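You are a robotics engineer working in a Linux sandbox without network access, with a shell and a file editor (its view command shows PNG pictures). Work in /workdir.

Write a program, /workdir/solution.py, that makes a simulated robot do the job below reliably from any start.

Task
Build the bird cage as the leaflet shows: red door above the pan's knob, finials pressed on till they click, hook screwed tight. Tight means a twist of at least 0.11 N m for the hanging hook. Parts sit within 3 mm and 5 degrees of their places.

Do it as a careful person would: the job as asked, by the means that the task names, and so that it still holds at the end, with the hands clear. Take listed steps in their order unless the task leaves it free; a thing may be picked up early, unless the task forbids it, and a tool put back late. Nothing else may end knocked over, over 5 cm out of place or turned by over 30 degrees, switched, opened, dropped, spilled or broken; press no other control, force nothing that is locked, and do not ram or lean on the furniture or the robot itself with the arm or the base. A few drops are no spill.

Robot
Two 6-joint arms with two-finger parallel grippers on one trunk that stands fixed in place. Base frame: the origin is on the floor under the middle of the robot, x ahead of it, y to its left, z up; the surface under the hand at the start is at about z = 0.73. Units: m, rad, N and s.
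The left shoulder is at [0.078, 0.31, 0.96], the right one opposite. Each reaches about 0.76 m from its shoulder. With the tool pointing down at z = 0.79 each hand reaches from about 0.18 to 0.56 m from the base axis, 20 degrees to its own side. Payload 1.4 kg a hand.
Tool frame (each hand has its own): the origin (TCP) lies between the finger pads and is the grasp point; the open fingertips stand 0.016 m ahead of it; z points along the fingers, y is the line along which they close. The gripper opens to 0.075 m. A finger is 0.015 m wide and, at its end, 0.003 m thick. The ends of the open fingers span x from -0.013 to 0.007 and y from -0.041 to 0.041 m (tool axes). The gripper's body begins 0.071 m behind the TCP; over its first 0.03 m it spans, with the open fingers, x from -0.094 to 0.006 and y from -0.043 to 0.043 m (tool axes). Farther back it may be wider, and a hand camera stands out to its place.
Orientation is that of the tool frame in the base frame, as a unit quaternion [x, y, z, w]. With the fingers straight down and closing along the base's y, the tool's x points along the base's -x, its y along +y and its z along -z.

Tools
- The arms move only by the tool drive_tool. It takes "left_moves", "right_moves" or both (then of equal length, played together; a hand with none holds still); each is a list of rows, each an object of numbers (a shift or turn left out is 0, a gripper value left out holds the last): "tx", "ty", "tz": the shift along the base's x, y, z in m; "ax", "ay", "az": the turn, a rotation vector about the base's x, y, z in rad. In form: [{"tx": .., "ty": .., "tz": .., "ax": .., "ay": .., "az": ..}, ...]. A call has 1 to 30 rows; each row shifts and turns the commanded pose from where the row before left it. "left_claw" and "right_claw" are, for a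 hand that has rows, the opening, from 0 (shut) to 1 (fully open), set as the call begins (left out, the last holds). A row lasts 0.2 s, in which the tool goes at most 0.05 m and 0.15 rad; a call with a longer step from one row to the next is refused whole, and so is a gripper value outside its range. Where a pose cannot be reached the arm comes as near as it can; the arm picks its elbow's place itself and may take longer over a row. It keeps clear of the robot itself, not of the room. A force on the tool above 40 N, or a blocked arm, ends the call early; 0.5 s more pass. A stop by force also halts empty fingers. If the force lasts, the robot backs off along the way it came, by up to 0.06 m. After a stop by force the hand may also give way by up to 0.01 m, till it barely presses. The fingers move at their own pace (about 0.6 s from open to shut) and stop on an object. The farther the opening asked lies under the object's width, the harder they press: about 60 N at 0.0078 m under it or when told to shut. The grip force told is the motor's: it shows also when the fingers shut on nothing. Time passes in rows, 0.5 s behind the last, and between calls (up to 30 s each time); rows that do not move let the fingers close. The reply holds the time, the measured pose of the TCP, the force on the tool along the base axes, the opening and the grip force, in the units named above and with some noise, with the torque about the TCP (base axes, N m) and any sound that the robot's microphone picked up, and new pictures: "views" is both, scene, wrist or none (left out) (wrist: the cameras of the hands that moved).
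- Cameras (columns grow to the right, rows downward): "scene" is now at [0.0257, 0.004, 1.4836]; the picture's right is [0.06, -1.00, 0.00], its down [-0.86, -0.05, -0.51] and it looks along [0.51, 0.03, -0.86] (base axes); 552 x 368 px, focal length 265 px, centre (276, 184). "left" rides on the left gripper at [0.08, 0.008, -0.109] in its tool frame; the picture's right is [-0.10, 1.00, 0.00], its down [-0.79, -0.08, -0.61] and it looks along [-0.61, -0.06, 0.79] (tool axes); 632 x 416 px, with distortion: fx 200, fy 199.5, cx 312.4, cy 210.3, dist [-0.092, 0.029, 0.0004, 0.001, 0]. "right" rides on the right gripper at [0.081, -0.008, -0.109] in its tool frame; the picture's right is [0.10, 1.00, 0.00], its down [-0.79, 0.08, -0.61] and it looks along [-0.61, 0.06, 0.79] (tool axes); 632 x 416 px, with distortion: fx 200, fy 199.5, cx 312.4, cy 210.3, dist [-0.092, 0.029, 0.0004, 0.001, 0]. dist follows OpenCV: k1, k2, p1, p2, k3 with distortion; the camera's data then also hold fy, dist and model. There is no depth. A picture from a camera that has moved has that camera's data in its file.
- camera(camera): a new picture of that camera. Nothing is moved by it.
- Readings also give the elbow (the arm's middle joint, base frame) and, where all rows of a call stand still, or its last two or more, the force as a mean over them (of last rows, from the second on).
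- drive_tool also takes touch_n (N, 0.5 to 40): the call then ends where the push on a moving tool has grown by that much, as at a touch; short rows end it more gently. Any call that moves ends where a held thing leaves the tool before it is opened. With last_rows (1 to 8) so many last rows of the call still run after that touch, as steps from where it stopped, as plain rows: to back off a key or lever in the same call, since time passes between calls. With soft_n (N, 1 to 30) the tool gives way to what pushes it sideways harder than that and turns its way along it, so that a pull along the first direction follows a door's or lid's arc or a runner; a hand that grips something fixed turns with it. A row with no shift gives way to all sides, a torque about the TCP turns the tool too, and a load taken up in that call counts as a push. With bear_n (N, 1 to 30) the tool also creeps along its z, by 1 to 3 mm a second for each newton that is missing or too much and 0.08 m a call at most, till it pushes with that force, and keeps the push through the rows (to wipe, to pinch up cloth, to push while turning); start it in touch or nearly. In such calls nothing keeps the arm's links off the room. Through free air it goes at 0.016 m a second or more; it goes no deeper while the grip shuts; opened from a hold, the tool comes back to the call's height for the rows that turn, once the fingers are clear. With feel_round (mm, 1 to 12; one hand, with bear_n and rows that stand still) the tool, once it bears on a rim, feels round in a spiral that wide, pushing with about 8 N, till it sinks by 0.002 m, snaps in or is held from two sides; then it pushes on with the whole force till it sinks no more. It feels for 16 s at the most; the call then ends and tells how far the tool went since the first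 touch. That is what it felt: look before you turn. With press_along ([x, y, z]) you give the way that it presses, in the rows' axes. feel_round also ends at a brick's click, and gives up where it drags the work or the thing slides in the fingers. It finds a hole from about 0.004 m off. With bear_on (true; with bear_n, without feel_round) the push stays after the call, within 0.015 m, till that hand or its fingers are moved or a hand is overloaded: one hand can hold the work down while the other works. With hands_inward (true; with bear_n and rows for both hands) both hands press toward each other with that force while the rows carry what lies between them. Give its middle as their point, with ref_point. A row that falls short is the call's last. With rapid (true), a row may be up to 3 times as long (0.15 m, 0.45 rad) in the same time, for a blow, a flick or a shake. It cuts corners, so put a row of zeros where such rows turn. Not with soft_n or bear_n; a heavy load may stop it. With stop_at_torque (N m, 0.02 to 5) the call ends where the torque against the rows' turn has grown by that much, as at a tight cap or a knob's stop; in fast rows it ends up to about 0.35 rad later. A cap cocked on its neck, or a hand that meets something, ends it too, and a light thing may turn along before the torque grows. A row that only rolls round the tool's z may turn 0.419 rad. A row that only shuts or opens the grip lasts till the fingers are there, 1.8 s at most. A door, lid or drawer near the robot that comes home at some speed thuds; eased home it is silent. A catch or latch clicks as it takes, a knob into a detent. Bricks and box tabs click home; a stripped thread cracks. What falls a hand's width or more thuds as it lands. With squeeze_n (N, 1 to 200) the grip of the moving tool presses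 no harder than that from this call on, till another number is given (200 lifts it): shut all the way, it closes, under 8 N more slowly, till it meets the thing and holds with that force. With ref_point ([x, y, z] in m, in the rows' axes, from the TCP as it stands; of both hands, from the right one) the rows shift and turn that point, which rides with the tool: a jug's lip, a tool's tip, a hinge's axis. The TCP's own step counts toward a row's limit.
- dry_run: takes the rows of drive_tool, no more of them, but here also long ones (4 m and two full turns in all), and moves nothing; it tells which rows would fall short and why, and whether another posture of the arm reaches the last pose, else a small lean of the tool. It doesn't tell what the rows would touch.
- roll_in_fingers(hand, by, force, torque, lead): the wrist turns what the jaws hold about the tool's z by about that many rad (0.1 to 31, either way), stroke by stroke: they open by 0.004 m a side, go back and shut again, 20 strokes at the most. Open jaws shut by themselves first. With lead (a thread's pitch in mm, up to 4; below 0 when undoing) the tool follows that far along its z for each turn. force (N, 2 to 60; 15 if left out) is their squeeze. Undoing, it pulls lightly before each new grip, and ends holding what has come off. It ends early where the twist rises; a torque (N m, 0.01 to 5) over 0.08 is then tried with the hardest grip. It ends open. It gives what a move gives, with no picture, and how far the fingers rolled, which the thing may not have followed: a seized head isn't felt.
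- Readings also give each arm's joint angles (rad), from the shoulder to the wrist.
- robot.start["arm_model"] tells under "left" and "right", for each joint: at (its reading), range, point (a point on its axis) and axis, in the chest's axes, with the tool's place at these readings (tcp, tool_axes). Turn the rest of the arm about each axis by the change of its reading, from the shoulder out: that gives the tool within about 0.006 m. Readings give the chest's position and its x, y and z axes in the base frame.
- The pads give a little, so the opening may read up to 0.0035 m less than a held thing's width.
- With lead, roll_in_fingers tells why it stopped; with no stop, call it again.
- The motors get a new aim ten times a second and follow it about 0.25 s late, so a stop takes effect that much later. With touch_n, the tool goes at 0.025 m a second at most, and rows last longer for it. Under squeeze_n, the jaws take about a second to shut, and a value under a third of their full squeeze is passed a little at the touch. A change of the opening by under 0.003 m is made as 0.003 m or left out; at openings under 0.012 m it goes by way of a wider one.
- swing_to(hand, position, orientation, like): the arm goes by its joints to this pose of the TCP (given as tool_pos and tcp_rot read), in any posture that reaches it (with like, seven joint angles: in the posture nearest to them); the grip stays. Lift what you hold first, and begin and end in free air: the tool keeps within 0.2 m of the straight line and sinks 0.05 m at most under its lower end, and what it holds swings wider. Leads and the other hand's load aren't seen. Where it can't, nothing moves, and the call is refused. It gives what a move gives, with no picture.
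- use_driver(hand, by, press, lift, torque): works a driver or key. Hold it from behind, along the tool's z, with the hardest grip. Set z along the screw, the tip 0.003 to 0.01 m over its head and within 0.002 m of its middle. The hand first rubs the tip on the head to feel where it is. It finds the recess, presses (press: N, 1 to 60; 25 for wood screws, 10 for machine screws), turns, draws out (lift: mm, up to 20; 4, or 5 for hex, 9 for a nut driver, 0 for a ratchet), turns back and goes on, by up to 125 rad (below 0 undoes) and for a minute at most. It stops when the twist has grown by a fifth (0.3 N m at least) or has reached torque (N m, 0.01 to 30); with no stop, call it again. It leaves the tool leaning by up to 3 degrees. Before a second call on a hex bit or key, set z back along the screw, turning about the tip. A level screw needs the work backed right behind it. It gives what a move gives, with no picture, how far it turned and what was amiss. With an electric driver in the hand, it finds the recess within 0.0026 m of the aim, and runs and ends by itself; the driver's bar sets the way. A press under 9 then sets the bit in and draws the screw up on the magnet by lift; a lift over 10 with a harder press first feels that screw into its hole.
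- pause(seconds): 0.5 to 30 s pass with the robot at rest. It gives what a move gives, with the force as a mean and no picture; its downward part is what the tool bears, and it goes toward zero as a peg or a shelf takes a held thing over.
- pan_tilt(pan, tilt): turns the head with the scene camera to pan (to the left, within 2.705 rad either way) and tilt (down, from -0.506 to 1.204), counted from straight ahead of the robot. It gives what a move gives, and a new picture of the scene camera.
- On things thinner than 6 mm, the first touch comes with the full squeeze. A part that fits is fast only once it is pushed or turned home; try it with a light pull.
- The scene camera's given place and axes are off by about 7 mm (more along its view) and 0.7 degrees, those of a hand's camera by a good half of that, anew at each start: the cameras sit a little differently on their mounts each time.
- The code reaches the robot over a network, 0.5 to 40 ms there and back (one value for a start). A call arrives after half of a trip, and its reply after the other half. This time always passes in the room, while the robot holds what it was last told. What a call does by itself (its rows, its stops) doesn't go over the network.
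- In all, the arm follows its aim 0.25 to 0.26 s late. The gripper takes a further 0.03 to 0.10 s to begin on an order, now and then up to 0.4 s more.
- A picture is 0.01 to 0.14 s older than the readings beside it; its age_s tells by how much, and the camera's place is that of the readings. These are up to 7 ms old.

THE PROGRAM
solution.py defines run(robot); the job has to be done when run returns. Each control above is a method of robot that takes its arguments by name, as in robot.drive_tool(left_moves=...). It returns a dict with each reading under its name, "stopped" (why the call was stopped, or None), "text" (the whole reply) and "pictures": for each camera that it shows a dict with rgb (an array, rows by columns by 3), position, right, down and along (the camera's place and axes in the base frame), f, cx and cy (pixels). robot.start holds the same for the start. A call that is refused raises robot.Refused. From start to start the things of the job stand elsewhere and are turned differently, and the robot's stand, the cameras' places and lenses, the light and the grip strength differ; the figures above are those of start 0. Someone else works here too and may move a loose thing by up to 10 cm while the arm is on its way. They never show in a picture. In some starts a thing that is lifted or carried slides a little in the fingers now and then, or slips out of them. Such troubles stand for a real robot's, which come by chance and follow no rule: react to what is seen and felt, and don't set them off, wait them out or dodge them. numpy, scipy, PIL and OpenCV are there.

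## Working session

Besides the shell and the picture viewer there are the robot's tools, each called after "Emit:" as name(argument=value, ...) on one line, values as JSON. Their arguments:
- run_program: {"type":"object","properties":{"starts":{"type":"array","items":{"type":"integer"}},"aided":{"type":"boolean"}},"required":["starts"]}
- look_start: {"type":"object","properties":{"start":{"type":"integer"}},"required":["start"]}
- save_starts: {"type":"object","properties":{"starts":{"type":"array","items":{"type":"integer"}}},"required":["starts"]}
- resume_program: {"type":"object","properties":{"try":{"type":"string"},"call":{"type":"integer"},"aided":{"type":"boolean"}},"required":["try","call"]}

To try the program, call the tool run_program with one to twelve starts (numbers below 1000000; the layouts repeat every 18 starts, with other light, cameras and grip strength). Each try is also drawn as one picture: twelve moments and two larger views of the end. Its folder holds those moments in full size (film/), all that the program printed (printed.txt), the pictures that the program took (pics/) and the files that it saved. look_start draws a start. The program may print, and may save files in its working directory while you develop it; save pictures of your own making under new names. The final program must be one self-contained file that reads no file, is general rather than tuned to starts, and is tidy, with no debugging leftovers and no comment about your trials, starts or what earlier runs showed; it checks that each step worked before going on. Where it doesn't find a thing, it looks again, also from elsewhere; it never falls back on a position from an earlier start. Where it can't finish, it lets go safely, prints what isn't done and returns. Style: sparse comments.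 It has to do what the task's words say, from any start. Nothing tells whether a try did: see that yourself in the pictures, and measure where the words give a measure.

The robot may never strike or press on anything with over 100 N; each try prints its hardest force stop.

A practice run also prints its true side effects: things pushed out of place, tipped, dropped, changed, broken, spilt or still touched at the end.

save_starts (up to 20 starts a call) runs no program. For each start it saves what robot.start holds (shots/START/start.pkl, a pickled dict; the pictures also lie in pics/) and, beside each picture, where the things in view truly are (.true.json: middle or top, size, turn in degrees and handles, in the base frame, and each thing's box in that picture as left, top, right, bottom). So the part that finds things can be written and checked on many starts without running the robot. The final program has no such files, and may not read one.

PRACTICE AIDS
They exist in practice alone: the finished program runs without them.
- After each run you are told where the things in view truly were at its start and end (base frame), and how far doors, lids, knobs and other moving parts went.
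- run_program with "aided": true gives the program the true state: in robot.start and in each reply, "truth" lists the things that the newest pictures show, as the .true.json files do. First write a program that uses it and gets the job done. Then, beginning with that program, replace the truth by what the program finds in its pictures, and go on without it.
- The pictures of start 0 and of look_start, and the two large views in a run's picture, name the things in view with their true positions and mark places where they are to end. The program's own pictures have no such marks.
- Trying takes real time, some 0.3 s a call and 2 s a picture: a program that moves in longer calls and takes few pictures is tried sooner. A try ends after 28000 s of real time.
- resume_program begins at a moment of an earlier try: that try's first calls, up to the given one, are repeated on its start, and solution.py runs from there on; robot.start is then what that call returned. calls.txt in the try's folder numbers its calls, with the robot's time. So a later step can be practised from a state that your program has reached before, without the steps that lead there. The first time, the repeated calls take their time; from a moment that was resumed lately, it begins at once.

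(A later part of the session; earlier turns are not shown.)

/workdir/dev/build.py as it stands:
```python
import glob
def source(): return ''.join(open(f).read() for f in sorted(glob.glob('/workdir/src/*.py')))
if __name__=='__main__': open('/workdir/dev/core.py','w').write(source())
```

```bash
cd /workdir && cat src/i_grip.py src/g_plan.py
```

```text
# ---------------------------------------------------------------- ways to hold each part

class Grips:
    """Tool poses in a part's frame. Sizes in mm: the fingertips go one of the 'depths' below the spot between the pads."""

    def __init__(self, kind, spots, tilts, best_tilt, depths, width, lift, entry, gap=8, squeeze=200, flat=True):
        self.width, self.opening = width * MM, (width + 2 * gap) * MM
        self.lift, self.entry, self.squeeze, self.flat = lift * MM, entry * MM, squeeze, flat
        balls, found = hand_balls(self.opening), []
        for spot, azimuths in spots:
            for azimuth, tilt, depth in product(azimuths, tilts, np.atleast_1d(depths)):
                s, c = np.sin(np.radians(tilt)), np.cos(np.radians(tilt))
                bite = (depth - 5.2 * abs(s)) / (c + 0.37 * abs(s))
                frame = at(*spot, azimuth)
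                G = frame @ pose(ry(-tilt) @ DOWN) @ at(0.37 * bite - 1, 0, bite - 16)
                away = unit(UP - G[:3, 2])
                if all((kind.distance(apply(G, balls[:, :3]) + d * away) - balls[:, 3]).min() > 0.0004 for d in (0, 0.02, 0.04)):
                    found.append((G, frame, away, 0.003 * abs(tilt - best_tilt) + 0.01 * (np.max(depths) - depth)))
        self.poses, self.frames, self.aways, self.costs = (np.array(a) for a in zip(*found))


def make_grips():
    around, ends, square = range(0, 360, 15), (0, 180), (0, 90, 180, 270)
    panel = dict(tilts=(15, 25, 35, 45, 55, 65), best_tilt=35, depths=(15, 23), width=5.8, lift=48, entry=125.5, gap=9)
    grips = {
        BASE: Grips(BASE, [((90 * s, y, 43), (90, 270)) for s in SIGNS for y in (-40, 0, 40)] + [((0, 71 * s, 36), ends) for s in SIGNS],
                    (0, 15, 30, 45, 55), 30, 5, 25, 0, 0),
        PAN: Grips(PAN, [((x, -72.5, 13.4), ends) for x in (-45, -30, 30, 45)], (0, 10, 20, 30, 40, 50), 20, 8, 5.5, 45, 0, gap=7),
        GRATE: Grips(GRATE, [((40 * s, 0, 12.5), around) for s in SIGNS], (0, 15, 30, 45), 20, 5, 41.4, 45, 10.6, gap=7, flat=False),
        CUP: Grips(CUP, [((0, 0, 27), around)], (0, 15, 30, 45), 25, 12, 36, 45, 9, gap=7, squeeze=14, flat=False),
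        POST: Grips(POST, [((0, 0, z), square) for z in (130, 150)], (20, 30, 40, 50, 60), 45, 16, 21.4, 48, 31.5, gap=7),
        PERCH: Grips(PERCH, [((x, 0, 0), ends) for x in (-20, 0, 20)], (10, 15, 20, 30, 40), 15, 7.5, 9.8, 40, 52, gap=7),
        ROOF: Grips(ROOF, [((0, 0, 42), around)], (0, 15, 30, 45), 25, 8, 27.8, 45, 21.5, flat=False),
        FINIAL: Grips(FINIAL, [((0, 0, 10), around)], (10, 20, 30, 40, 50), 15, 5.5, 17.8, 35, 13.5, gap=7, flat=False),
        HOOK: Grips(HOOK, [((0, 0, 10.5), (0, 180, -15, 15, 165, 195, -30, 30, 150, 210))], (20, 30, 40), 25, 6, 26, 35, 11, gap=10, flat=False),
    }
    for kind in (SHORT, LONG, DOOR):
        grips[kind] = Grips(kind, [((x, 0, 132), ends) for x in (-50, -35, -18, 0, 18, 35, 50)], **panel)
    return grips


class Choice:
    """One hand, one grip and one of the equivalent seats."""

    def __init__(self, hand, grips, index, seat, score):
        self.hand, self.grips, self.seat, self.score = hand, grips, seat, score
        self.pose, self.frame, self.away = grips.poses[index], grips.frames[index], grips.aways[index]

    @cached_property
    def balls(self):
        """Centres and radii of balls that cover the hand as it comes to the part."""
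        balls = hand_balls(self.grips.opening)
        return np.concatenate([apply(moved(self.pose, d * self.away), balls[:, :3]) for d in (0, 0.025)]), np.tile(balls[:, 3], 2)

    def leaves_room(self, other):
        (P, r), (Q, s) = self.balls, other.balls
        return (cdist(P, Q) - r[:, None] - s - (0.02 + self.hand.world.berth) * (s > 0)).min() > 0.008

    def has_slid(self, thing):
        return (np.abs(untwist(thing.local @ self.pose)) > spread(5, 5, 5, 5, 5, 5)).any()

    def as_held(self, thing):
        """This grip alone, as the part now sits in it."""
        grips, G = copy(self.grips), inv(thing.local) if self.has_slid(thing) else self.pose
        grips.poses, grips.frames, grips.aways, grips.costs = (np.array([a]) for a in (G, self.frame, self.away, 0))
        return grips


def choices(hand, thing, grips, sources, targets, push=0.0, enough=20):
    """Grips for carrying a part through some poses, the best first.

    'sources' are the poses of the part where it is taken, from its resting place on. 'targets' lists
    (seat, poses) in the same way for every place it may go to, from the final pose outward.
    A hand that holds the part already is left with its grip."""
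    least_room, least_gap = 0.03, 0.0008
    if hand.held is thing and not sources:
        grips, least_room, least_gap = hand.choice.as_held(thing), 0, 1e-5

    def postures(poses):
        T = np.array([X @ grips.poses for X in poses])
        away = grips.aways @ poses[0][:3, :3].T
        return hand.arm.reach(np.r_[T, [moved(T[0], d * away) for d in (0.02, 0.05)]])

    skip = [t for t in hand.world.things if t.rides_on(thing)]
    space = Space(hand.world, hand.arm, grips.opening, skip, pad_points(grips.width), alone=True)
    taking = postures(sources) if sources else None
    leaving = [postures(poses) for _, poses in targets]
    room = np.array([joint_room(np.r_[Q, Q[:1] + hand.arm.chain.torques(Q[:1], -push * UP) / STIFFNESS]).min(0) for Q in leaving])
    if sources:
        room = np.minimum(room, joint_room(taking).min(0))
    rough = np.where(room > least_room, np.minimum(room, 0.25) - grips.costs, -np.inf)
    found, gaps = [], {}
    for target, index in zip(*np.unravel_index(np.argsort(-rough, axis=None), rough.shape)):
        if len(found) >= enough or not np.isfinite(rough[target, index]):
            break
        if index not in gaps:
            gaps[index] = space.clearance(taking[:, index]).min() if sources else FAR
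        if gaps[index] > least_gap:
            both = np.array([gaps[index], space.clearance(leaving[target][:, index]).min()])
            if both.min() > least_gap:
                score = rough[target, index] + 0.15 * np.log(np.minimum(both, 0.012) / 0.012).sum()
                found.append(Choice(hand, grips, index, targets[target][0], score))
    return sorted(found, key=lambda c: -c.score)


def choose(hands, *task, **options):
    return max((c for hand in hands for c in choices(hand, *task, **options)[:1]), key=lambda c: c.score, default=None)


def choose_relay(firsts, seconds, thing):
    """One of the first grips, one of the second and a pose at which a part can change from the one to the other; or None."""
    places = np.array([pose(rz(yaw), (x, y, z - thing.kind.high[2])) for x in (0.3, 0.35, 0.4, 0.45, 0.5) for y in (-0.06, 0, 0.06)
                       for z in (0.9, 1.0, 1.06, 1.12) for yaw in range(0, 360, 15)])
    world, found = thing.world, []

    @cache
    def postures(c):
        Q = c.hand.arm.reach(np.array([moved(places @ c.pose, d * places[:, :3, :3] @ c.away) for d in (0, 0.025, 0.05)]))
        return Q, joint_room(Q).min(0)

    free = np.array([room_for(apply(X, thing.kind.points[::3]), world.things, thing) > 0.035 for X in places])
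    pairs = sorted(product(firsts, seconds), key=lambda pair: -pair[0].score - pair[1].score)
    for a, b in islice((pair for pair in pairs if pair[0].leaves_room(pair[1])), 150):
        room = np.minimum(postures(a)[1], postures(b)[1]) * free
        score = np.minimum(room, 0.25) + a.score + b.score - 0.2 * places[:, 2, 3]
        found += [(score[k], a, b, k) for k in np.argsort(-score)[:60] if room[k] > 0.05]
    for _, a, b, k in sorted(found, key=lambda f: -f[0])[:3000]:
        Qa, Qb, opening = postures(a)[0][:, k], postures(b)[0][:, k], a.grips.opening
        if Space(world, a.hand.arm, opening, [thing], NO_POINTS, alone=True).clearance(Qa[0])[0] > 0.035:
            taking = Space(world, b.hand.arm, opening, [thing], NO_POINTS, alone=True)
            if taking.clearance(Qb).min() > 0.03:
                taking.avoid(a.hand.arm, Qa[0], opening)
                if taking.clearance(Qb).min() > 0.008:
                    return a, b, places[k]
    return None


# ---------------------------------------------------------------- keeping clear

FAR = 0.04
NO_POINTS = np.zeros((0, 3))
JOINT_SPAN = np.array([0.5, 0.45, 0.4, 0.25, 0.2, 0.12])
TRUNK = Kind('trunk', box(0, 1, 0, 1, 0, 1, ANY), [(-300, 172, -450, 450, 0, 930), (-100, 80, -60, 60, 900, 1600)], 1)


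def link_balls(points):
    """Balls along the upper arm, forearm and wrist; points as Chain.frames gives them."""
    S, E, P, W = (points[..., k, :] for k in (1, 2, 3, 4))
    centres = [S + t * (E - S) for t in (0.1, 0.4, 0.7, 1)] + [E + t * (P - E) for t in (0.25, 0.5, 0.75, 1)] + [W]
    return np.stack(centres, -2), np.array([0.06, 0.06, 0.06, 0.06, 0.055, 0.05, 0.05, 0.05, 0.047])


def load_points(world, arm):
    """Points on whatever a hand carries, in the tool frame."""
    loads = [apply(inv(arm.pose) @ t.pose, t.kind.points) for t in world.things if t.rides_on(arm)]
    return np.concatenate(loads + [NO_POINTS])


def room_for(P, things, itself):
    """Least distance of some points from all things but one."""
    gap = FAR
    for other in things:
        if other is not itself:
            local = apply(inv(other.pose), P)
            local = local[np.maximum(other.kind.low - local, local - other.kind.high).max(1) < gap]
            gap = min(gap, other.kind.distance(local).min(initial=FAR))
    return gap


class Space:
    """Clearance of one arm from the things, the fences around them, the trunk and the other arm."""

    def __init__(self, world, arm, width, skip=(), load=None, alone=False):
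        self.arm, self.floor, self.berth = arm, world.table.pose[2, 3], world.berth
        obstacles = [(t.kind, t.pose) for t in world.things if t not in skip and not t.rides_on(arm)]
        obstacles += [(kind, EYE) for kind in world.fences] + [(TRUNK, shift(world.berth, 0, world.berth))]
        self.obstacles = [(kind, inv(M), bounds(apply(M, list(product(*zip(kind.low, kind.high)))))) for kind, M in obstacles]
        load = load_points(world, arm) if load is None else load
        self.balls = np.r_[hand_balls(width), np.c_[load, np.zeros(len(load))]]
        self.other = None
        if not alone:
            other = next(a for a in world.arms.values() if a is not arm)
            self.avoid(other, other.q, other.width)

    def avoid(self, other, q, width):
        T, points, _ = other.chain.frames(other.true_joints(q))
        hand, (links, radii) = hand_balls(width), link_balls(points)
        radii = np.r_[hand[:, 3], radii]
        self.other = np.r_[apply(T, hand[:, :3]), links], radii + (0.02 + self.berth) * (radii > 0)

    def clearance(self, Q):
        Q = np.atleast_2d(Q)
        T, points, _ = self.arm.chain.frames(Q + self.arm.bias(Q))
        links, link_radii = link_balls(points)
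        P = np.concatenate([self.balls[:, :3] @ T[:, :3, :3].transpose(0, 2, 1) + T[:, None, :3, 3], links[:, 3:]], 1)
        radius = np.tile(np.r_[self.balls[:, 3], link_radii[3:]], len(Q))
        P = P.reshape(-1, 3)
        gap = np.minimum(P[:, 2] - radius - self.floor, FAR)
        columns = P.T.copy()

        def close_to(low, high):
            return np.flatnonzero(np.maximum(low[:, None] - columns, columns - high[:, None]).max(0) < gap + radius)

        for kind, M, limits in self.obstacles:
            if len(near := close_to(*limits)):
                gap[near] = np.minimum(gap[near], kind.distance(apply(M, P[near])) - radius[near])
        if self.other is not None:
            centres, radii = self.other
            near = close_to(*bounds(np.r_[centres - radii[:, None], centres + radii[:, None]]))
            for part in np.array_split(near, len(near) // 4000 + 1):
                gap[part] = np.minimum(gap[part], (cdist(P[part], centres) - radii).min(1) - radius[part])
        return gap.reshape(len(Q), -1).min(1)

    def path(self, start, goal, margin=0.022):
        """Postures that lead from start to goal, by a roadmap whose edges are checked only when needed."""
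        ends = np.array([start, goal])
        tight, widening = self.clearance(ends) - 0.002, 0.15

        def free(Q):
            away = np.linalg.norm((Q[:, None] - ends) * JOINT_SPAN, axis=2)
            return self.clearance(Q) >= np.minimum((tight + widening * away).min(1), margin)

        def edge_free(a, b):
            Q = np.linspace(a, b, 3 + int(np.linalg.norm((b - a) * JOINT_SPAN) / 0.012))
            return free(Q[2::4] if len(Q) > 8 else Q[1:2]).all() and free(Q).all()

        if edge_free(start, goal):
            return [goal]
        rng = np.random.default_rng(0)
        exits = [self.arm.reach(moved(T, d * unit(up * UP - back * T[:3, 2] * (1, 1, flat))))
                 for T in (self.arm.chain.tool(self.arm.true_joints(q)) for q in ends)
                 for d in (0.03, 0.06, 0.1) for up, back, flat in ((1, 0, 1), (1, 1, 1), (0, 1, 1), (0.01, 1, 0))]
        for count, size, widening in ((150, 0.6, 0.15), (200, 0.6, 0.03), (500, 1.0, 0.03), (1200, 1.6, 0.015)):
            mix = np.clip(rng.uniform(-0.5, 1.5, (count, 1)), 0, 1)
            T = self.arm.chain.tool(start + mix * (goal - start))
            T[:, :3, 3] += size * rng.normal((-0.03, 0, 0.13), (0.07, 0.07, 0.1), (count, 3))
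            T[:, :3, :3] = Rotation.from_rotvec(size * rng.normal(0, 0.3, (count, 3))).as_matrix() @ T[:, :3, :3]
            Q = np.r_[exits, np.clip(self.arm.chain.solve(T), JOINT_LOW + 0.1, JOINT_HIGH - 0.1)]
            Q = Q[joint_room(Q) > 0]
            Q = np.r_[ends, Q[free(Q)]]
            cost, checked = cdist(Q * JOINT_SPAN, Q * JOINT_SPAN) + 0.05, set()
            for _ in range(count // 3):
                total, before = dijkstra(cost, indices=0, return_predecessors=True)
                if not np.isfinite(total[1]):
                    break
                route = [1]
                while route[0]:
                    route.insert(0, before[route[0]])
                for a, b in zip(route, route[1:]):
                    if (a, b) not in checked and not edge_free(Q[a], Q[b]):
                        cost[a, b] = cost[b, a] = np.inf
                        break
                    checked.add((a, b))
                else:
                    return list(Q[route[1:]])
        return None


class Floor:
    """Where the base can be slid to between the other things, on a grid of places and turns."""

    CELL = 0.002

    def __init__(self, world, base, front, ignored=()):
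        free = np.ones((500, 500), np.uint8)
        obstacles = [(t.kind, t.pose) for t in world.things if not (t.rides_on(base) or t in ignored or t.in_hand)]
        for kind, M in obstacles + [(kind, EYE) for kind in world.fences]:
            for centre, half in zip(kind.centres, kind.halves):
                cv2.fillConvexPoly(free, cv2.convexHull(self.cells(apply(M, centre + half * list(product(SIGNS, repeat=3))))), 0)
        self.field = cv2.distanceTransform(free, cv2.DIST_L2, 5) * self.CELL
        points = np.concatenate([apply(inv(base.pose) @ t.pose, t.kind.points) for t in world.things if t.rides_on(base)])
        hull = cv2.convexHull(points[:, :2].astype(np.float32))[:, 0]
        rim = [np.linspace(a, b, 2 + int(np.linalg.norm(b - a) / 0.012)) for a, b in zip(hull, np.roll(hull, 1, 0))]
        self.rim, self.front, self.here = np.pad(np.concatenate(rim), ((0, 0), (0, 1))), front, base.pose

    def cells(self, P):
        return np.clip(np.rint((P[..., :2] + (0, 0.5)) / self.CELL), 0, 499).astype(np.int32)

    def room(self, P):
        """Least distance of some points from the other things."""
        column, line = np.moveaxis(self.cells(P), -1, 0)
        return self.field[line, column].min(-1)

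    def gap(self, B):
        overhang = self.front - 0.015 - apply(B, QUARTERS * BASE.high)[:, 0].min()
        return min(self.room(apply(B, self.rim)), -overhang)

    def explore(self):
        """Poses that the base can reach with some room around it, as (effort, node), the easiest first."""
        x, y, z = self.here[:3, 3]
        xs, ys = np.arange(37, 70) / 100, np.arange(-20, 26) / 100
        places = np.stack(np.meshgrid(xs, ys, [z], indexing='ij'), -1).reshape(-1, 1, 3)
        turns, gaps = np.arange(0, 360, 7.5), []
        for yaw in turns:
            nearest = places[:, 0, 0] + (QUARTERS * BASE.high @ rz(yaw).T)[:, 0].min()
            gaps.append(np.minimum(self.room(places + self.rim @ rz(yaw).T), nearest + 0.015 - self.front))
        self.nodes = np.array([(*place[0], yaw) for yaw in turns for place in places])
        self.gaps = np.concatenate(gaps)
        index = np.arange(len(self.nodes)).reshape(len(turns), len(xs), len(ys))
        start = index[round(yaw_of(self.here) / 7.5) % len(turns), np.abs(xs - x).argmin(), np.abs(ys - y).argmin()]
        pairs = [(index, np.roll(index, 1, 0)), (index[:, 1:], index[:, :-1]), (index[..., 1:], index[..., :-1])]
        a, b = np.concatenate([np.reshape(pair, (2, -1)) for pair in pairs], 1)
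        gap = np.minimum(self.gaps[a], self.gaps[b])
        keep = gap >= min(0.002, self.gaps[start])
        graph = coo_matrix((1 + (0.012 / np.maximum(gap[keep], 0.001)) ** 2, (a[keep], b[keep])), (index.size,) * 2)
        effort, self.before = dijkstra(graph, False, start, return_predecessors=True)
        return [(effort[k], k) for k in np.argsort(effort) if effort[k] < 3000 and self.gaps[k] > 0.012]

    def pose(self, node):
        return pose(rz(self.nodes[node, 3]), self.nodes[node, :3])

    def route(self, node):
        """Poses at short intervals along a straightened way to a node."""
        path = [node]
        while self.before[path[0]] >= 0:
            path.insert(0, self.before[path[0]])
        route = [self.here]
        while len(path) > 1 or len(route) == 1:
            for k in range(len(path) - 1, -1, -1):
                way = [between(route[-1], self.pose(path[k]), t) for t in np.linspace(0, 1, k + 3)[1:]]
                if k <= 1 or min(map(self.gap, way)) >= min(self.gaps[path[:k + 1]].min(), 0.014) - 0.002:
                    break
            count = steps_between(route[-1], way[-1], 0.04, 0.27)
            route, path = route + [between(route[-1], way[-1], (i + 1) / count) for i in range(count)], path[k:]
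        return route[1:]
```

```bash
cd /workdir && cat src/j_work.py; cat dev/ad.sh dev/why.py; cat dev/dry.py
```

```text
# ---------------------------------------------------------------- looking, taking and placing

PARKED = {'left': np.array([0.2, -0.45, 1.55, 1.0, 0, 0]), 'right': np.array([0, -0.45, 1.55, 1.0, 0, 0])}
KIT = (ROOF, BASE, GRATE, PAN, BLOCK, RACK, REST, STRIP, CUP, CUP)
CAMERA_TILT = 37.7
TABLE_AREA = np.array([(0.18, -0.66), (0.78, 0.66)])


def fence(*blocks):
    return Kind('fence', box(0, 1, 0, 1, 0, 1, ANY), np.array(blocks) / MM, 1)


def extent(things):
    return bounds(np.concatenate([apply(t.pose, t.kind.points) for t in things]))


class Worker:
    def __init__(self, robot):
        self.rig = Rig(robot)
        self.world = self.rig.world
        self.hands = {side: Hand(self.rig, side) for side in ('left', 'right')}
        self.grips, self.patterns = make_grips(), {}

    def one(self, kind):
        return self.world.of_kind(kind)[0]

    def park(self, hand):
        if np.abs(hand.arm.q - PARKED[hand.side]).max() > 0.1:
            hand.go(PARKED[hand.side])

    def park_both(self):
        for hand in self.hands.values():
            with suppress(Trouble):
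                self.park(hand)
        for hand in self.hands.values():
            self.park(hand)

    def other(self, hand):
        return self.hands['left' if hand.side == 'right' else 'right']

    def free_hands(self):
        return [hand for hand in self.hands.values() if not hand.held]

    # ---- survey

    def pattern(self, kind):
        if kind not in self.patterns:
            self.patterns[kind] = Pattern([(kind, EYE)] + [(LONG if k is DOOR else k, M) for k, M, _ in CONTENTS.get(kind, ())])
        return self.patterns[kind]

    def missing(self):
        return [kind for k, kind in enumerate(KIT) if len(self.world.of_kind(kind)) <= KIT[:k].count(kind)]

    def discover(self, pic):
        """Adds the things of the kit that this picture shows clearly."""
        world, finder = self.world, Finder(self.world, pic)
        for kind in self.missing():
            low, high = TABLE_AREA.copy()
            if kind is CUP and len(world.of_kind(BASE, ROOF)) == 2:
                high[0] = extent(world.of_kind(BASE, ROOF))[1][0] + 0.02
            score, X = finder.find(self.pattern(kind), low, high, world.things)[:2]
            if score > 0.66:
                thing = world.add(kind, world.table, EYE, np.zeros(6))
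                self.locate(thing, X, pic)
                for member, M, sd in CONTENTS.get(kind, ()):
                    world.add(member, thing, M, sd)
        world.see(pic)
        self.tell_apart(pic)

    def support(self, pic, thing):
        """How much a picture speaks for a thing as it is now taken to be, by its edges and by a panel's coloured parts."""
        world, mesh = self.world, thing.kind.mesh
        o = world.outline(pic, 2, [thing])
        if not len(o.uv):
            return 0.0
        o.scan(3)
        votes = (o.agree(np.zeros(len(o.uv))) - 0.4).sum()
        if thing.kind in (SHORT, DOOR):
            P = apply(inv(world.camera_pose(pic)) @ thing.pose, mesh.quads[mesh.stuff != CANE].reshape(-1, 3))
            xy = np.clip(P[:, :2] / np.maximum(P[:, 2:], 0.01), -1.6, 1.6)
            xy = np.stack(np.meshgrid(*(np.arange(a, b, 1.5 / pic.f[0]) for a, b in zip(xy.min(0), xy.max(0)))), -1).reshape(-1, 2)
            _, body, stuff, _ = cast(xy, world.bodies(pic))
            shown = (body == world.things.index(thing)) & (stuff != CANE) & pic.inside(pic.bend(xy))
            votes += (likeness(tones(pic.sample(pic.bend(xy[shown]))), stuff[shown]) - 0.38).sum()
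        return votes

    def undecided(self):
        return [t for t in self.world.of_kind(BASE, SHORT, LONG, DOOR) if not (t.seated or t.in_hand)]

    def readings(self):
        """Every way to name the loose panels and to turn them and the base, with its votes, the likeliest first."""
        things = self.undecided()
        kinds = Counter(t.kind for t in things)
        found = [dict(zip(things, forms)) for forms in product(*(t.votes for t in things)) if Counter(k for k, _ in forms) == kinds]
        return sorted(((sum(t.votes[reading[t]] for t in things), reading) for reading in found), key=lambda f: -f[0])

    def tell_apart(self, pic):
        """Weighs which way the base and the panels face, and which panel is which."""
        for thing in self.undecided():
            kind, local = thing.kind, thing.local
            for form in [(BASE, 0), (BASE, 180)] if kind is BASE else [(SHORT, 0), (SHORT, 180), (LONG, 0), (DOOR, 0)]:
                thing.kind, thing.local = form[0], local @ pose(rz(form[1] - thing.turned))
                thing.votes[form] = thing.votes.get(form, 0) + self.support(pic, thing)
            thing.kind, thing.local = kind, local
        for thing, (kind, yaw) in self.readings()[0][1].items():
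            self.world.reframe(thing, pose(rz(yaw - thing.turned)))
            thing.kind, thing.turned = kind, yaw

    def make_sure(self, *kinds):
        """Looks at things from closer by until it is clear what they are and which way they face."""
        for slope, hand in product((35, 20, 55), self.free_hands()):
            (best, reading), *others = self.readings()
            things = [t for t in reading if t.kind in kinds]
            log('sure', [(t.kind.name, t.turned) for t in things], min([best - votes for votes, other in others if any(other[t] != reading[t] for t in things)], default=99))
            if all(best - votes > 40 for votes, other in others if any(other[t] != reading[t] for t in things)):
                return
            points = np.concatenate([apply(t.pose, QUARTERS * t.kind.high / 2 + t.kind.high / 2 * UP) for t in things])
            self.park(self.other(hand))
            if self.view(hand, points, 0.24, slope, things[0].pose[:3, 1]):
                hand.look()
                self.tell_apart(hand.picture)

    def view(self, hand, points, distance=0.24, slope=45, facing=None, postures=()):
        """Takes a hand's camera to where it sees these points, clear of some postures of the other arm. False if it cannot."""
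        world, mount, target = self.world, self.world.cameras[hand.side].local, np.mean(points, 0)
        heading = np.degrees(np.arctan2(*(target - hand.arm.chain.foot)[1::-1]))
        costs, eyes = [], []
        for swing, steeper, below, farther in product(range(-75, 76, 15), (-15, 0, 15), (12, 24), (0, 0.05, 0.11)):
            sight = rz(heading + swing) @ ry(slope + steeper) @ (1, 0, 0)
            R = rz(heading + swing) @ ry(slope + steeper + CAMERA_TILT - below - 90) @ DOWN
            askew = abs(swing) / 100 if facing is None else 3 * (1 - abs(sight @ facing)) + abs(swing) / 300
            costs.append(askew + abs(steeper) / 50 + farther * 8)
            eyes.append(pose(R, target - (distance + farther) * sight - R @ mount[:3, 3]) @ mount)
        Q, other = hand.arm.reach(np.array(eyes) @ inv(mount)), self.other(hand).arm
        order = [k for k in np.argsort(costs) if joint_room(Q[k]) > 0.08][:120]
        space = Space(world, hand.arm, OPEN_WIDTH, alone=True)
        for q in (other.q, *postures):
            space.avoid(other, q, other.width)
            order = [k for k, gap in zip(order, space.clearance(Q[order])) if gap >= 0.035] if order else []
        bodies = [(t.kind.mesh, t.pose) for t in world.things] + other.bodies()

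        def hidden(k):
            P = apply(inv(eyes[k]), points)
            return (cast(P[:, :2] / P[:, 2:], [(mesh, inv(eyes[k]) @ M) for mesh, M in bodies])[0] < P[:, 2] - 0.03).mean()

        for k in sorted(order[:25], key=lambda k: costs[k] + 3 * hidden(k))[:3]:
            if Space(world, hand.arm, OPEN_WIDTH).path(hand.arm.q, Q[k]):
                hand.go(Q[k], width=OPEN_WIDTH)
                return True
        return False

    def scene_picture(self, pan=0.0, tilt=1.05):
        return Picture('scene', self.rig.call('pan_tilt', pan=pan, tilt=tilt)['pictures']['scene'])

    def survey(self):
        self.park_both()
        self.discover(self.scene_picture())
        for rounds, (x, y, azimuth, tilt) in enumerate(((0.34, 0.27, 5, 5), (0.34, 0.1, -30, 5), (0.3, 0.38, 15, 0), (0.44, 0.3, 0, 15))):
            if rounds > 1 and not self.missing():
                break
            for hand in self.hands.values():
                s = -hand.arm.chain.sign
                hand.travel(pose(rz(s * azimuth) @ ry(-tilt) @ DOWN, (x, s * y, TABLE_Z + (0.28 if s > 0 else 0.23))))
                hand.look()
                self.discover(hand.picture)
                if rounds:
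                    self.park(hand)
            if self.missing():
                self.discover(self.scene_picture(0.35 * (-1) ** rounds, 0.95 + 0.05 * rounds))
        if self.missing():
            raise Trouble('not found: ' + ', '.join(kind.name for kind in self.missing()))
        self.set_fences()

    def set_fences(self):
        """Nothing is known of the room beyond the kit, so the arms keep within its outline."""
        low, high = extent(self.world.things)
        self.front = low[0] + 0.01
        right = min(low[1] - 0.03, -0.39)
        near, far = extent(self.world.of_kind(BASE, ROOF))
        backs = (far[0], near[1], far[1]), (extent(self.world.of_kind(BASE, ROOF, STRIP))[1][0], near[1] - 0.08, near[1])
        self.world.fences = [
            fence((0, 1, -1, right, 0, 2)),
            fence((0, 1, high[1] + 0.04, 1, 0, TABLE_Z + 0.17)),
            fence(*[(x + 0.02 + 0.3 * z, 1.2, a, b, 0, TABLE_Z + z + 0.06) for x, a, b in backs for z in np.arange(0, 0.3, 0.06)]),
            fence((high[0] + 0.15, 1.2, -1, 1, 0, 2))]

    # ---- taking and letting go

    def fetch(self, thing, targets, **options):
        """Takes a part so that it can go to one of the targets, if need be by way of the other hand or the table."""
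        grips = self.grips[thing.kind]
        if not thing.in_hand:
            self.pick_up(thing, self.first_grip(thing, targets, **options))
        for _ in range(2):
            hand = self.hands[thing.parent.side]
            self.park(self.other(hand))
            if choice := choose([hand], thing, grips, [], targets, **options):
                return choice
            held = Choice(hand, hand.choice.as_held(thing), 0, None, 0)
            relay = choose_relay([held], choices(self.other(hand), thing, grips, [], targets, enough=99, **options), thing)
            if relay is None:
                break
            self.hand_on(thing, *relay)
        self.put_back(self.hands[thing.parent.side])
        raise Trouble(f'the grip on the {thing.kind.name} does not take it to its place')

    def first_grip(self, thing, targets, **options):
        grips = self.grips[thing.kind]
        giver, taker = hands = sorted(self.hands.values(), key=lambda hand: np.linalg.norm(hand.arm.chain.foot - thing.pose[:3, 3]))
        sources = [thing.pose, moved(thing.pose, self.lift_height(thing) * UP)]
        if choice := choose(hands, thing, grips, sources, targets, **options):
            return choice
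        if thing.kind not in (PAN, ROOF):
            firsts = choices(giver, thing, grips, [], [(None, sources)], enough=99)
            if relay := choose_relay(firsts, choices(taker, thing, grips, [], targets, enough=99, **options), thing):
                return relay[0]
        self.shift_on_table(thing, sources, targets, **options)
        return self.first_grip(thing, targets, **options)

    def hand_on(self, thing, first, second, place):
        giver = first.hand
        log('relay', place[:3, 3] * 1000, yaw_of(place))
        giver.travel(place @ inv(thing.local))
        giver.look(thing)
        self.take(thing, second)
        giver.open(first.grips.opening)
        self.withdraw(first)
        self.park(giver)
        second.hand.look(thing)

    def put_back(self, hand):
        self.set_down(hand.held, hand.choice, *hand.held.home)

    def shift_on_table(self, thing, sources, targets, **options):
        """Sets a part down anew, so that a grip can take it to one of the targets."""
        grips, hands, table = self.grips[thing.kind], self.hands.values(), self.world.table
        places = []
        for x, y, yaw in product(range(-120, 121, 20), range(-120, 121, 20), range(0, 360 // (thing.kind.turns or 360), 30)):
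            X = pose(rz(yaw_of(thing.pose) + yaw), (*thing.pose[:2, 3] + (x * MM, y * MM), table.pose[2, 3] - thing.kind.low[2]))
            P = apply(X, thing.kind.points[::2])
            if thing.kind not in (POST, SHORT, LONG, DOOR) and P[:, 0].min() > self.front - 0.03:
                places.append((min(room_for(P, self.world.things, thing), 0.015) - 0.0001 * np.hypot(x, y), yaw, X))
        tried = Counter()
        for room, yaw, X in sorted(places, key=lambda p: -p[0]):
            tried[yaw] += 1
            there = [X, moved(X, grips.lift * UP)]
            if room > -0.005 and tried[yaw] <= 5 and choose(hands, thing, grips, there, targets, **options):
                choice = choose(hands, thing, grips, sources, [(X, there)])
                if choice:
                    self.pick_up(thing, choice)
                    return self.set_down(thing, choice, table, inv(table.pose) @ X)
        raise Trouble(f'no grip takes the {thing.kind.name} to its place')

    def lift_height(self, thing):
        grips = self.grips[thing.kind]
        return max(grips.lift, grips.entry + 0.03) if thing.parent is self.one(BASE) else grips.lift

    def pick_up(self, thing, choice):
        log('fit', thing.kind.name, choice.hand.side, round(choice.score, 2), 'tilt %.0f' % (180 - tilt_of(choice.pose)), choice.frame[:3, 3] * 1000, yaw_of(choice.frame))
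        hand, rise = choice.hand, self.lift_height(thing)
        clear = extent([thing])[0][2] + rise
        self.park(self.other(hand))
        self.take(thing, choice)
        hand.line(moved(hand.pose, rise * UP), step=0.008)
        hand.look(thing)
        if choice.has_slid(thing):
            if thing.kind.distance(apply(inv(thing.local), [(0, 0, 0.009)]))[0] > 0.001:
                self.put_back(hand)
                raise Trouble(f'the {thing.kind.name} has slid to the fingertips')
            hand.line(moved(hand.pose, max(clear - extent([thing])[0][2], 0) * UP), step=0.008)
            hand.look(thing)

    def take(self, thing, choice):
        hand, grips, world = choice.hand, choice.grips, self.world
        holder = [thing.parent] if thing.parent in world.things else []

        def tool(back):
            return thing.pose @ moved(choice.pose, back * choice.away)

        hand.travel(tool(0.05), width=grips.opening)
        hand.look(*holder, thing)
        self.expect(thing)
        hand.line(tool(0.02))
        hand.look(thing)
        hand.line(tool(0.012), tool(0), step=0.006)
        hand.shut(grips.squeeze)
        extra = hand.arm.width - grips.width
        if not max(-0.005, 0.001 - grips.width) < extra < (0.009 if thing.kind is BASE else 0.003):
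            hand.open(grips.opening)
            self.withdraw(choice)
            thing.astray = not thing.in_hand
            raise Trouble(f'missed the {thing.kind.name}')
        if not thing.in_hand:
            thing.home = thing.parent, thing.local
        world.attach(thing, hand.arm)
        world.shake(thing, spread(0.6, 2, 0.4, 1.5, 0.7, 3 if grips.flat else 0.7), choice.frame)
        world.tie(thing, hand.arm, inv(choice.pose), spread(99, max(0.3, extra / MM), 99, 0.4, 99, 0.3 if grips.flat else 99), choice.frame)
        hand.held, hand.choice, hand.arm.load = thing, choice, thing.kind.mass * (thing.kind is not BASE)

    @staticmethod
    def expect(thing):
        """Checks that the last picture showed a thing where it should be."""
        log('expect', thing.kind.name, thing.points, '%.2f' % thing.fit)
        least = 0.3 if thing.sought or thing.points < 40 else 0.55 if thing.kind in (BASE, PAN, ROOF) else 0.38
        if thing.points >= 15 and thing.fit < least and not thing.in_hand:
            thing.astray = True
            raise Trouble(f'the {thing.kind.name} is not where it was')

    def set_down(self, thing, choice, parent, local):
        hand, place = choice.hand, parent.pose @ local
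        hand.travel(moved(place, choice.grips.lift * UP) @ inv(thing.local))
        for x, y in ((0, 0), (0, 0), (1, 2), (-1, -2), (2, -1), (-2, 1)):
            hand.look(thing)
            place = parent.pose @ local @ at(x, y, 0)
            hand.line(*(moved(place, share * choice.grips.lift * UP) @ inv(thing.local) for share in (0.8, 0.15)), step=0.005, touch_n=5)
            hand.line(place @ inv(thing.local), step=0.004, force=-1.0 * UP)
            if (thing.pose - place)[2, 3] < 0.007:
                self.let_go(thing, choice, parent)
                return hand.look(thing)
            hand.line(moved(place, 0.8 * choice.grips.lift * UP) @ inv(thing.local), step=0.008)
        raise Trouble(f'the {thing.kind.name} cannot be set down')

    def let_go(self, thing, choice, parent):
        choice.hand.line(choice.hand.pose)
        self.world.attach(thing, parent)
        choice.hand.open(choice.grips.opening)
        self.world.shake(thing, spread(0.7, 0.7, 0.7, 0.7, 0.7, 0.7))
        self.withdraw(choice)

    @staticmethod
    def withdraw(choice):
        hand = choice.hand
        away = hand.pose[:3, :3] @ choice.pose[:3, :3].T @ choice.away
        for distance in (0.045, 0.03, 0.015):
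            with suppress(Trouble):
                return hand.line(moved(hand.pose, distance * away), step=0.01)

    # ---- after a trouble

    def notice_changes(self):
        """Someone else works here too: checks that the loose things still stand where they did."""
        pic = self.scene_picture()
        for thing in self.world.things:
            if thing.parent is self.world.table and (thing.kind not in CONTENTS or any(t.parent is thing for t in self.world.things)):
                agree = self.world.try_out(pic, thing, np.diag(spread(2, 2, 1, 0.2, 0.2, 1)))[1]
                if len(agree) > 1 and agree.mean() < 0.45:
                    log('changed?', thing.kind.name, len(agree), round(agree.mean(), 2))
                    self.find_shifted(thing, pic)

    def find_again(self, thing, pic):
        """Looks for a thing, or for its holder, around the place where it was."""
        if thing.home and thing.home[0].kind in CONTENTS and self.fell_back(thing, pic):
            return
        holders = [thing.parent] if thing.parent in self.world.things and thing.parent.kind in CONTENTS else []
        for sought in holders + [thing]:
            if self.find_shifted(sought, pic) and thing.fit > 0.4:
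                thing.astray, thing.sought = False, True
                return

    def find_shifted(self, thing, pic):
        """Looks for a thing that stands upright on the table, with all that it carries."""
        world, upright = self.world, shift(0, 0, -thing.kind.low[2])
        members = [(thing.kind, upright)] + [(t.kind, upright @ inv(thing.pose) @ t.pose) for t in world.things if t is not thing and t.rides_on(thing)]
        place, yaws = thing.pose[:2, 3], yaw_of(thing.pose) + np.arange(-60, 61, 10)
        others = [t for t in world.things if not t.rides_on(thing)]
        score, X = Finder(world, pic).find(Pattern(members), place - 0.13, place + 0.13, others, yaws)[:2]
        log('find again', thing.kind.name, pic.camera, round(score, 2), None if X is None else (X[:3, 3] * 1000, yaw_of(X)))
        if score > 0.66:
            self.locate(thing, X @ upright, pic)
            world.see(pic)
        return score > 0.66

    def fell_back(self, thing, pic):
        """Whether a part that slipped out stands in its holder again."""
        holder, local = thing.home
        if holder.kind in (RACK, REST):
            return self.guess(pic, thing, holder, [local @ at(x, 0, 0) for x in range(-30, 31, 15)], spread(8, 1.5, 0.5, 2, 0.5, 1))
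        return self.guess(pic, thing, holder, [local], spread(2, 2, 0.5, 1, 1, 5))

    def guess(self, pic, thing, parent, places, sd):
        """Tries a thing at some places on a parent, and takes the best if the picture bears it out."""
        world, before, found = self.world, (thing.parent, thing.local), []
        for place in places:
            thing.parent, thing.local = parent, place
            _, agree, step = world.try_out(pic, thing, np.diag(sd))
            found.append((agree.mean(), place @ twist(step)))
        share, local = max(found, key=lambda f: f[0])
        log('guess', thing.kind.name, pic.camera, round(share, 2), mmdeg(untwist(inv(places[0]) @ local)))
        if share < 0.6:
            thing.parent, thing.local = before
            return False
        world.put(thing, parent, local, sd / 2)
        world.see(pic)
        thing.astray = False
        return True

    def locate(self, thing, X, pic):
        world, camera = self.world, self.world.cameras[pic.camera]
        world.put(thing, world.table, inv(world.table.pose) @ X, spread(30, 30, 0.2, 0.1, 0.1, 6 * (thing.kind.turns > 0)))
        world.tie(thing, camera, inv(camera.pose) @ X, spread(3, 3, 3, 2, 2, 2))

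    def draw_out(self, hand):
        """Lifts a held part straight up until it is clear of everything."""
        thing = hand.held
        P = apply(thing.pose, thing.kind.points)
        rise = next((h for h in np.arange(0, 0.2, 0.01) if room_for(P + h * UP, self.world.things, thing) > 0.012), 0.2)
        if rise:
            hand.line(moved(hand.pose, rise * UP), step=0.006)

    def recover(self):
        """Takes the hands out of the way and looks for whatever has gone astray."""
        for hand in self.hands.values():
            if hand.held and hand.held.kind not in (BASE, PAN):
                with suppress(Trouble):
                    self.draw_out(hand)
        self.park_both()
        for thing in [t for t in self.world.things if t.astray]:
            hands = sorted(self.free_hands(), key=lambda h: np.linalg.norm(h.arm.chain.foot - thing.pose[:3, 3]))
            spot = np.r_[thing.pose[:2, 3], TABLE_Z]
            for hand, slope in [(None, 0)] + [(hand, slope) for slope in (65, 45) for hand in hands]:
                if hand is None:
                    pic = self.scene_picture()
                    self.world.see(pic)
                elif self.view(hand, spot + 0.05 * QUARTERS, 0.3, slope):
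                    hand.look()
                    pic = hand.picture
                else:
                    continue
                self.find_again(thing, pic)
                if hand:
                    self.park(hand)
                if not thing.astray:
                    break
            else:
                raise Trouble(f'the {thing.kind.name} is nowhere to be seen')
(python3 dev/alldry.py "$1[0::2]" $2 > /tmp/a.txt 2>&1 &  sleep 3; python3 dev/alldry.py "$1[1::2]" $2 > /tmp/b.txt 2>&1; wait); cat /tmp/a.txt /tmp/b.txt | cut -c1-220 | sort -n
import sys; sys.path.insert(0,'/workdir/dev')
from dry import *
import io,contextlib
def blame(space,q):
    out=[]; ob=space.obstacles; ot=space.other
    for o in ob:
        space.obstacles=[o]; space.other=None; g=space.clearance(q)[0]
        if g<0.008: out.append((o[0].name,round(float(g)*1000,1)))
    space.obstacles=[]; space.other=ot; out.append(('arm/table',round(space.clearance(q)[0]*1000,1))); space.obstacles=ob; return out
_path=Space.path
def path(self,a,b,**k):
    r=_path(self,a,b,**k)
    if r is None: print('NO PATH',self.arm.side,'from',self.arm.chain.tool(a)[:3,3]*1000,np.round(a,2).tolist(),blame(self,a),'to',self.arm.chain.tool(b)[:3,3]*1000,np.round(b,2).tolist(),blame(self,b),file=sys.stderr)
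    return r
Space.path=path
if __name__=='__main__':
  for s in eval(sys.argv[1]):
    job=load('fake',s); out=[]; core.log=lambda *a:out.append(a)
    try:
        with contextlib.redirect_stdout(io.StringIO()): go(job)
    except Trouble as e:
        print(s,job.k,e,[a for a in out if a[0]=='fit'][-1],[f.name for f in traceback.extract_tb(e.__traceback__)][2:])
        open(f'/workdir/runs/fake/ck/{100+s}.pkl','wb').write(Dump.dumps((job,0,'fail')))
"""Offline: run steps from a checkpoint against a kinematic stand-in (no pictures)."""
import sys,os; sys.path.insert(0,'/workdir/dev')
import build; open('/workdir/dev/core.py','w').write(build.source())
os.makedirs('/tmp/dry',exist_ok=True); os.chdir('/tmp/dry')
import harness; from harness import *
def load(run,n):
    job,S['n'],tag=Load.loads(open(glob.glob(f'/workdir/runs/{run}*')[0]+f'/ck/{n}.pkl','rb').read()); job.grips=make_grips(); fixup(job); return job
import glob
core.log=lambda *a:print(*a) if not str(a[0]).startswith('  ') else None
core.checkpoint=lambda *a:None
def follow(self,Q,pauses=(),trust=1,push=None,width=None,**k):
    self.goal=np.array(Q[-1]); self.arm.q=self.goal.copy(); S['rows']=S.get('rows',0)+len(Q)
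    if width is not None: self.arm.width=width
    self.rig.heard='heard: snap'
    return not('stop_at_torque' in k and JOB[0].one(HOOK).local[2,3]<.0475)
def drive(self,rows,width=None,**k):
    self.torque=np.array([0,0,.3]); self.rig.heard='heard: snap'
    if width is not None:
        self.arm.width=width
        if width==0:
            t=min(self.world.things,key=lambda t:(t.kind not in JOB[0].grips,t.kind.distance(apply(inv(t.pose),self.pose[None,:3,3]))[0]))
            self.arm.width=JOB[0].grips[t.kind].width
    return True
JOB=[None]
def look(self,*w):
    for t in self.world.things: t.fit,t.points=1,50
def tell_apart(self,pic):
    for t in self.undecided(): t.votes[t.kind,t.turned]+=20
    core.log('told')
Job.tell_apart=tell_apart; Job.notice_changes=lambda s:None
Hand.follow=follow; Hand.drive=drive; Hand.look=look
def go(job,stop=99):
    JOB[0]=job
    for k,(name,step) in enumerate(job.steps()):
        if k<job.k or k>=stop: continue
        t=time.time(); S['rows']=0; step(); job.k=k+1; print('-- step',k,'%.1fs'%(time.time()-t),'rows',S['rows'])
if __name__=='__main__': go(load(sys.argv[1],int(sys.argv[2])))
```

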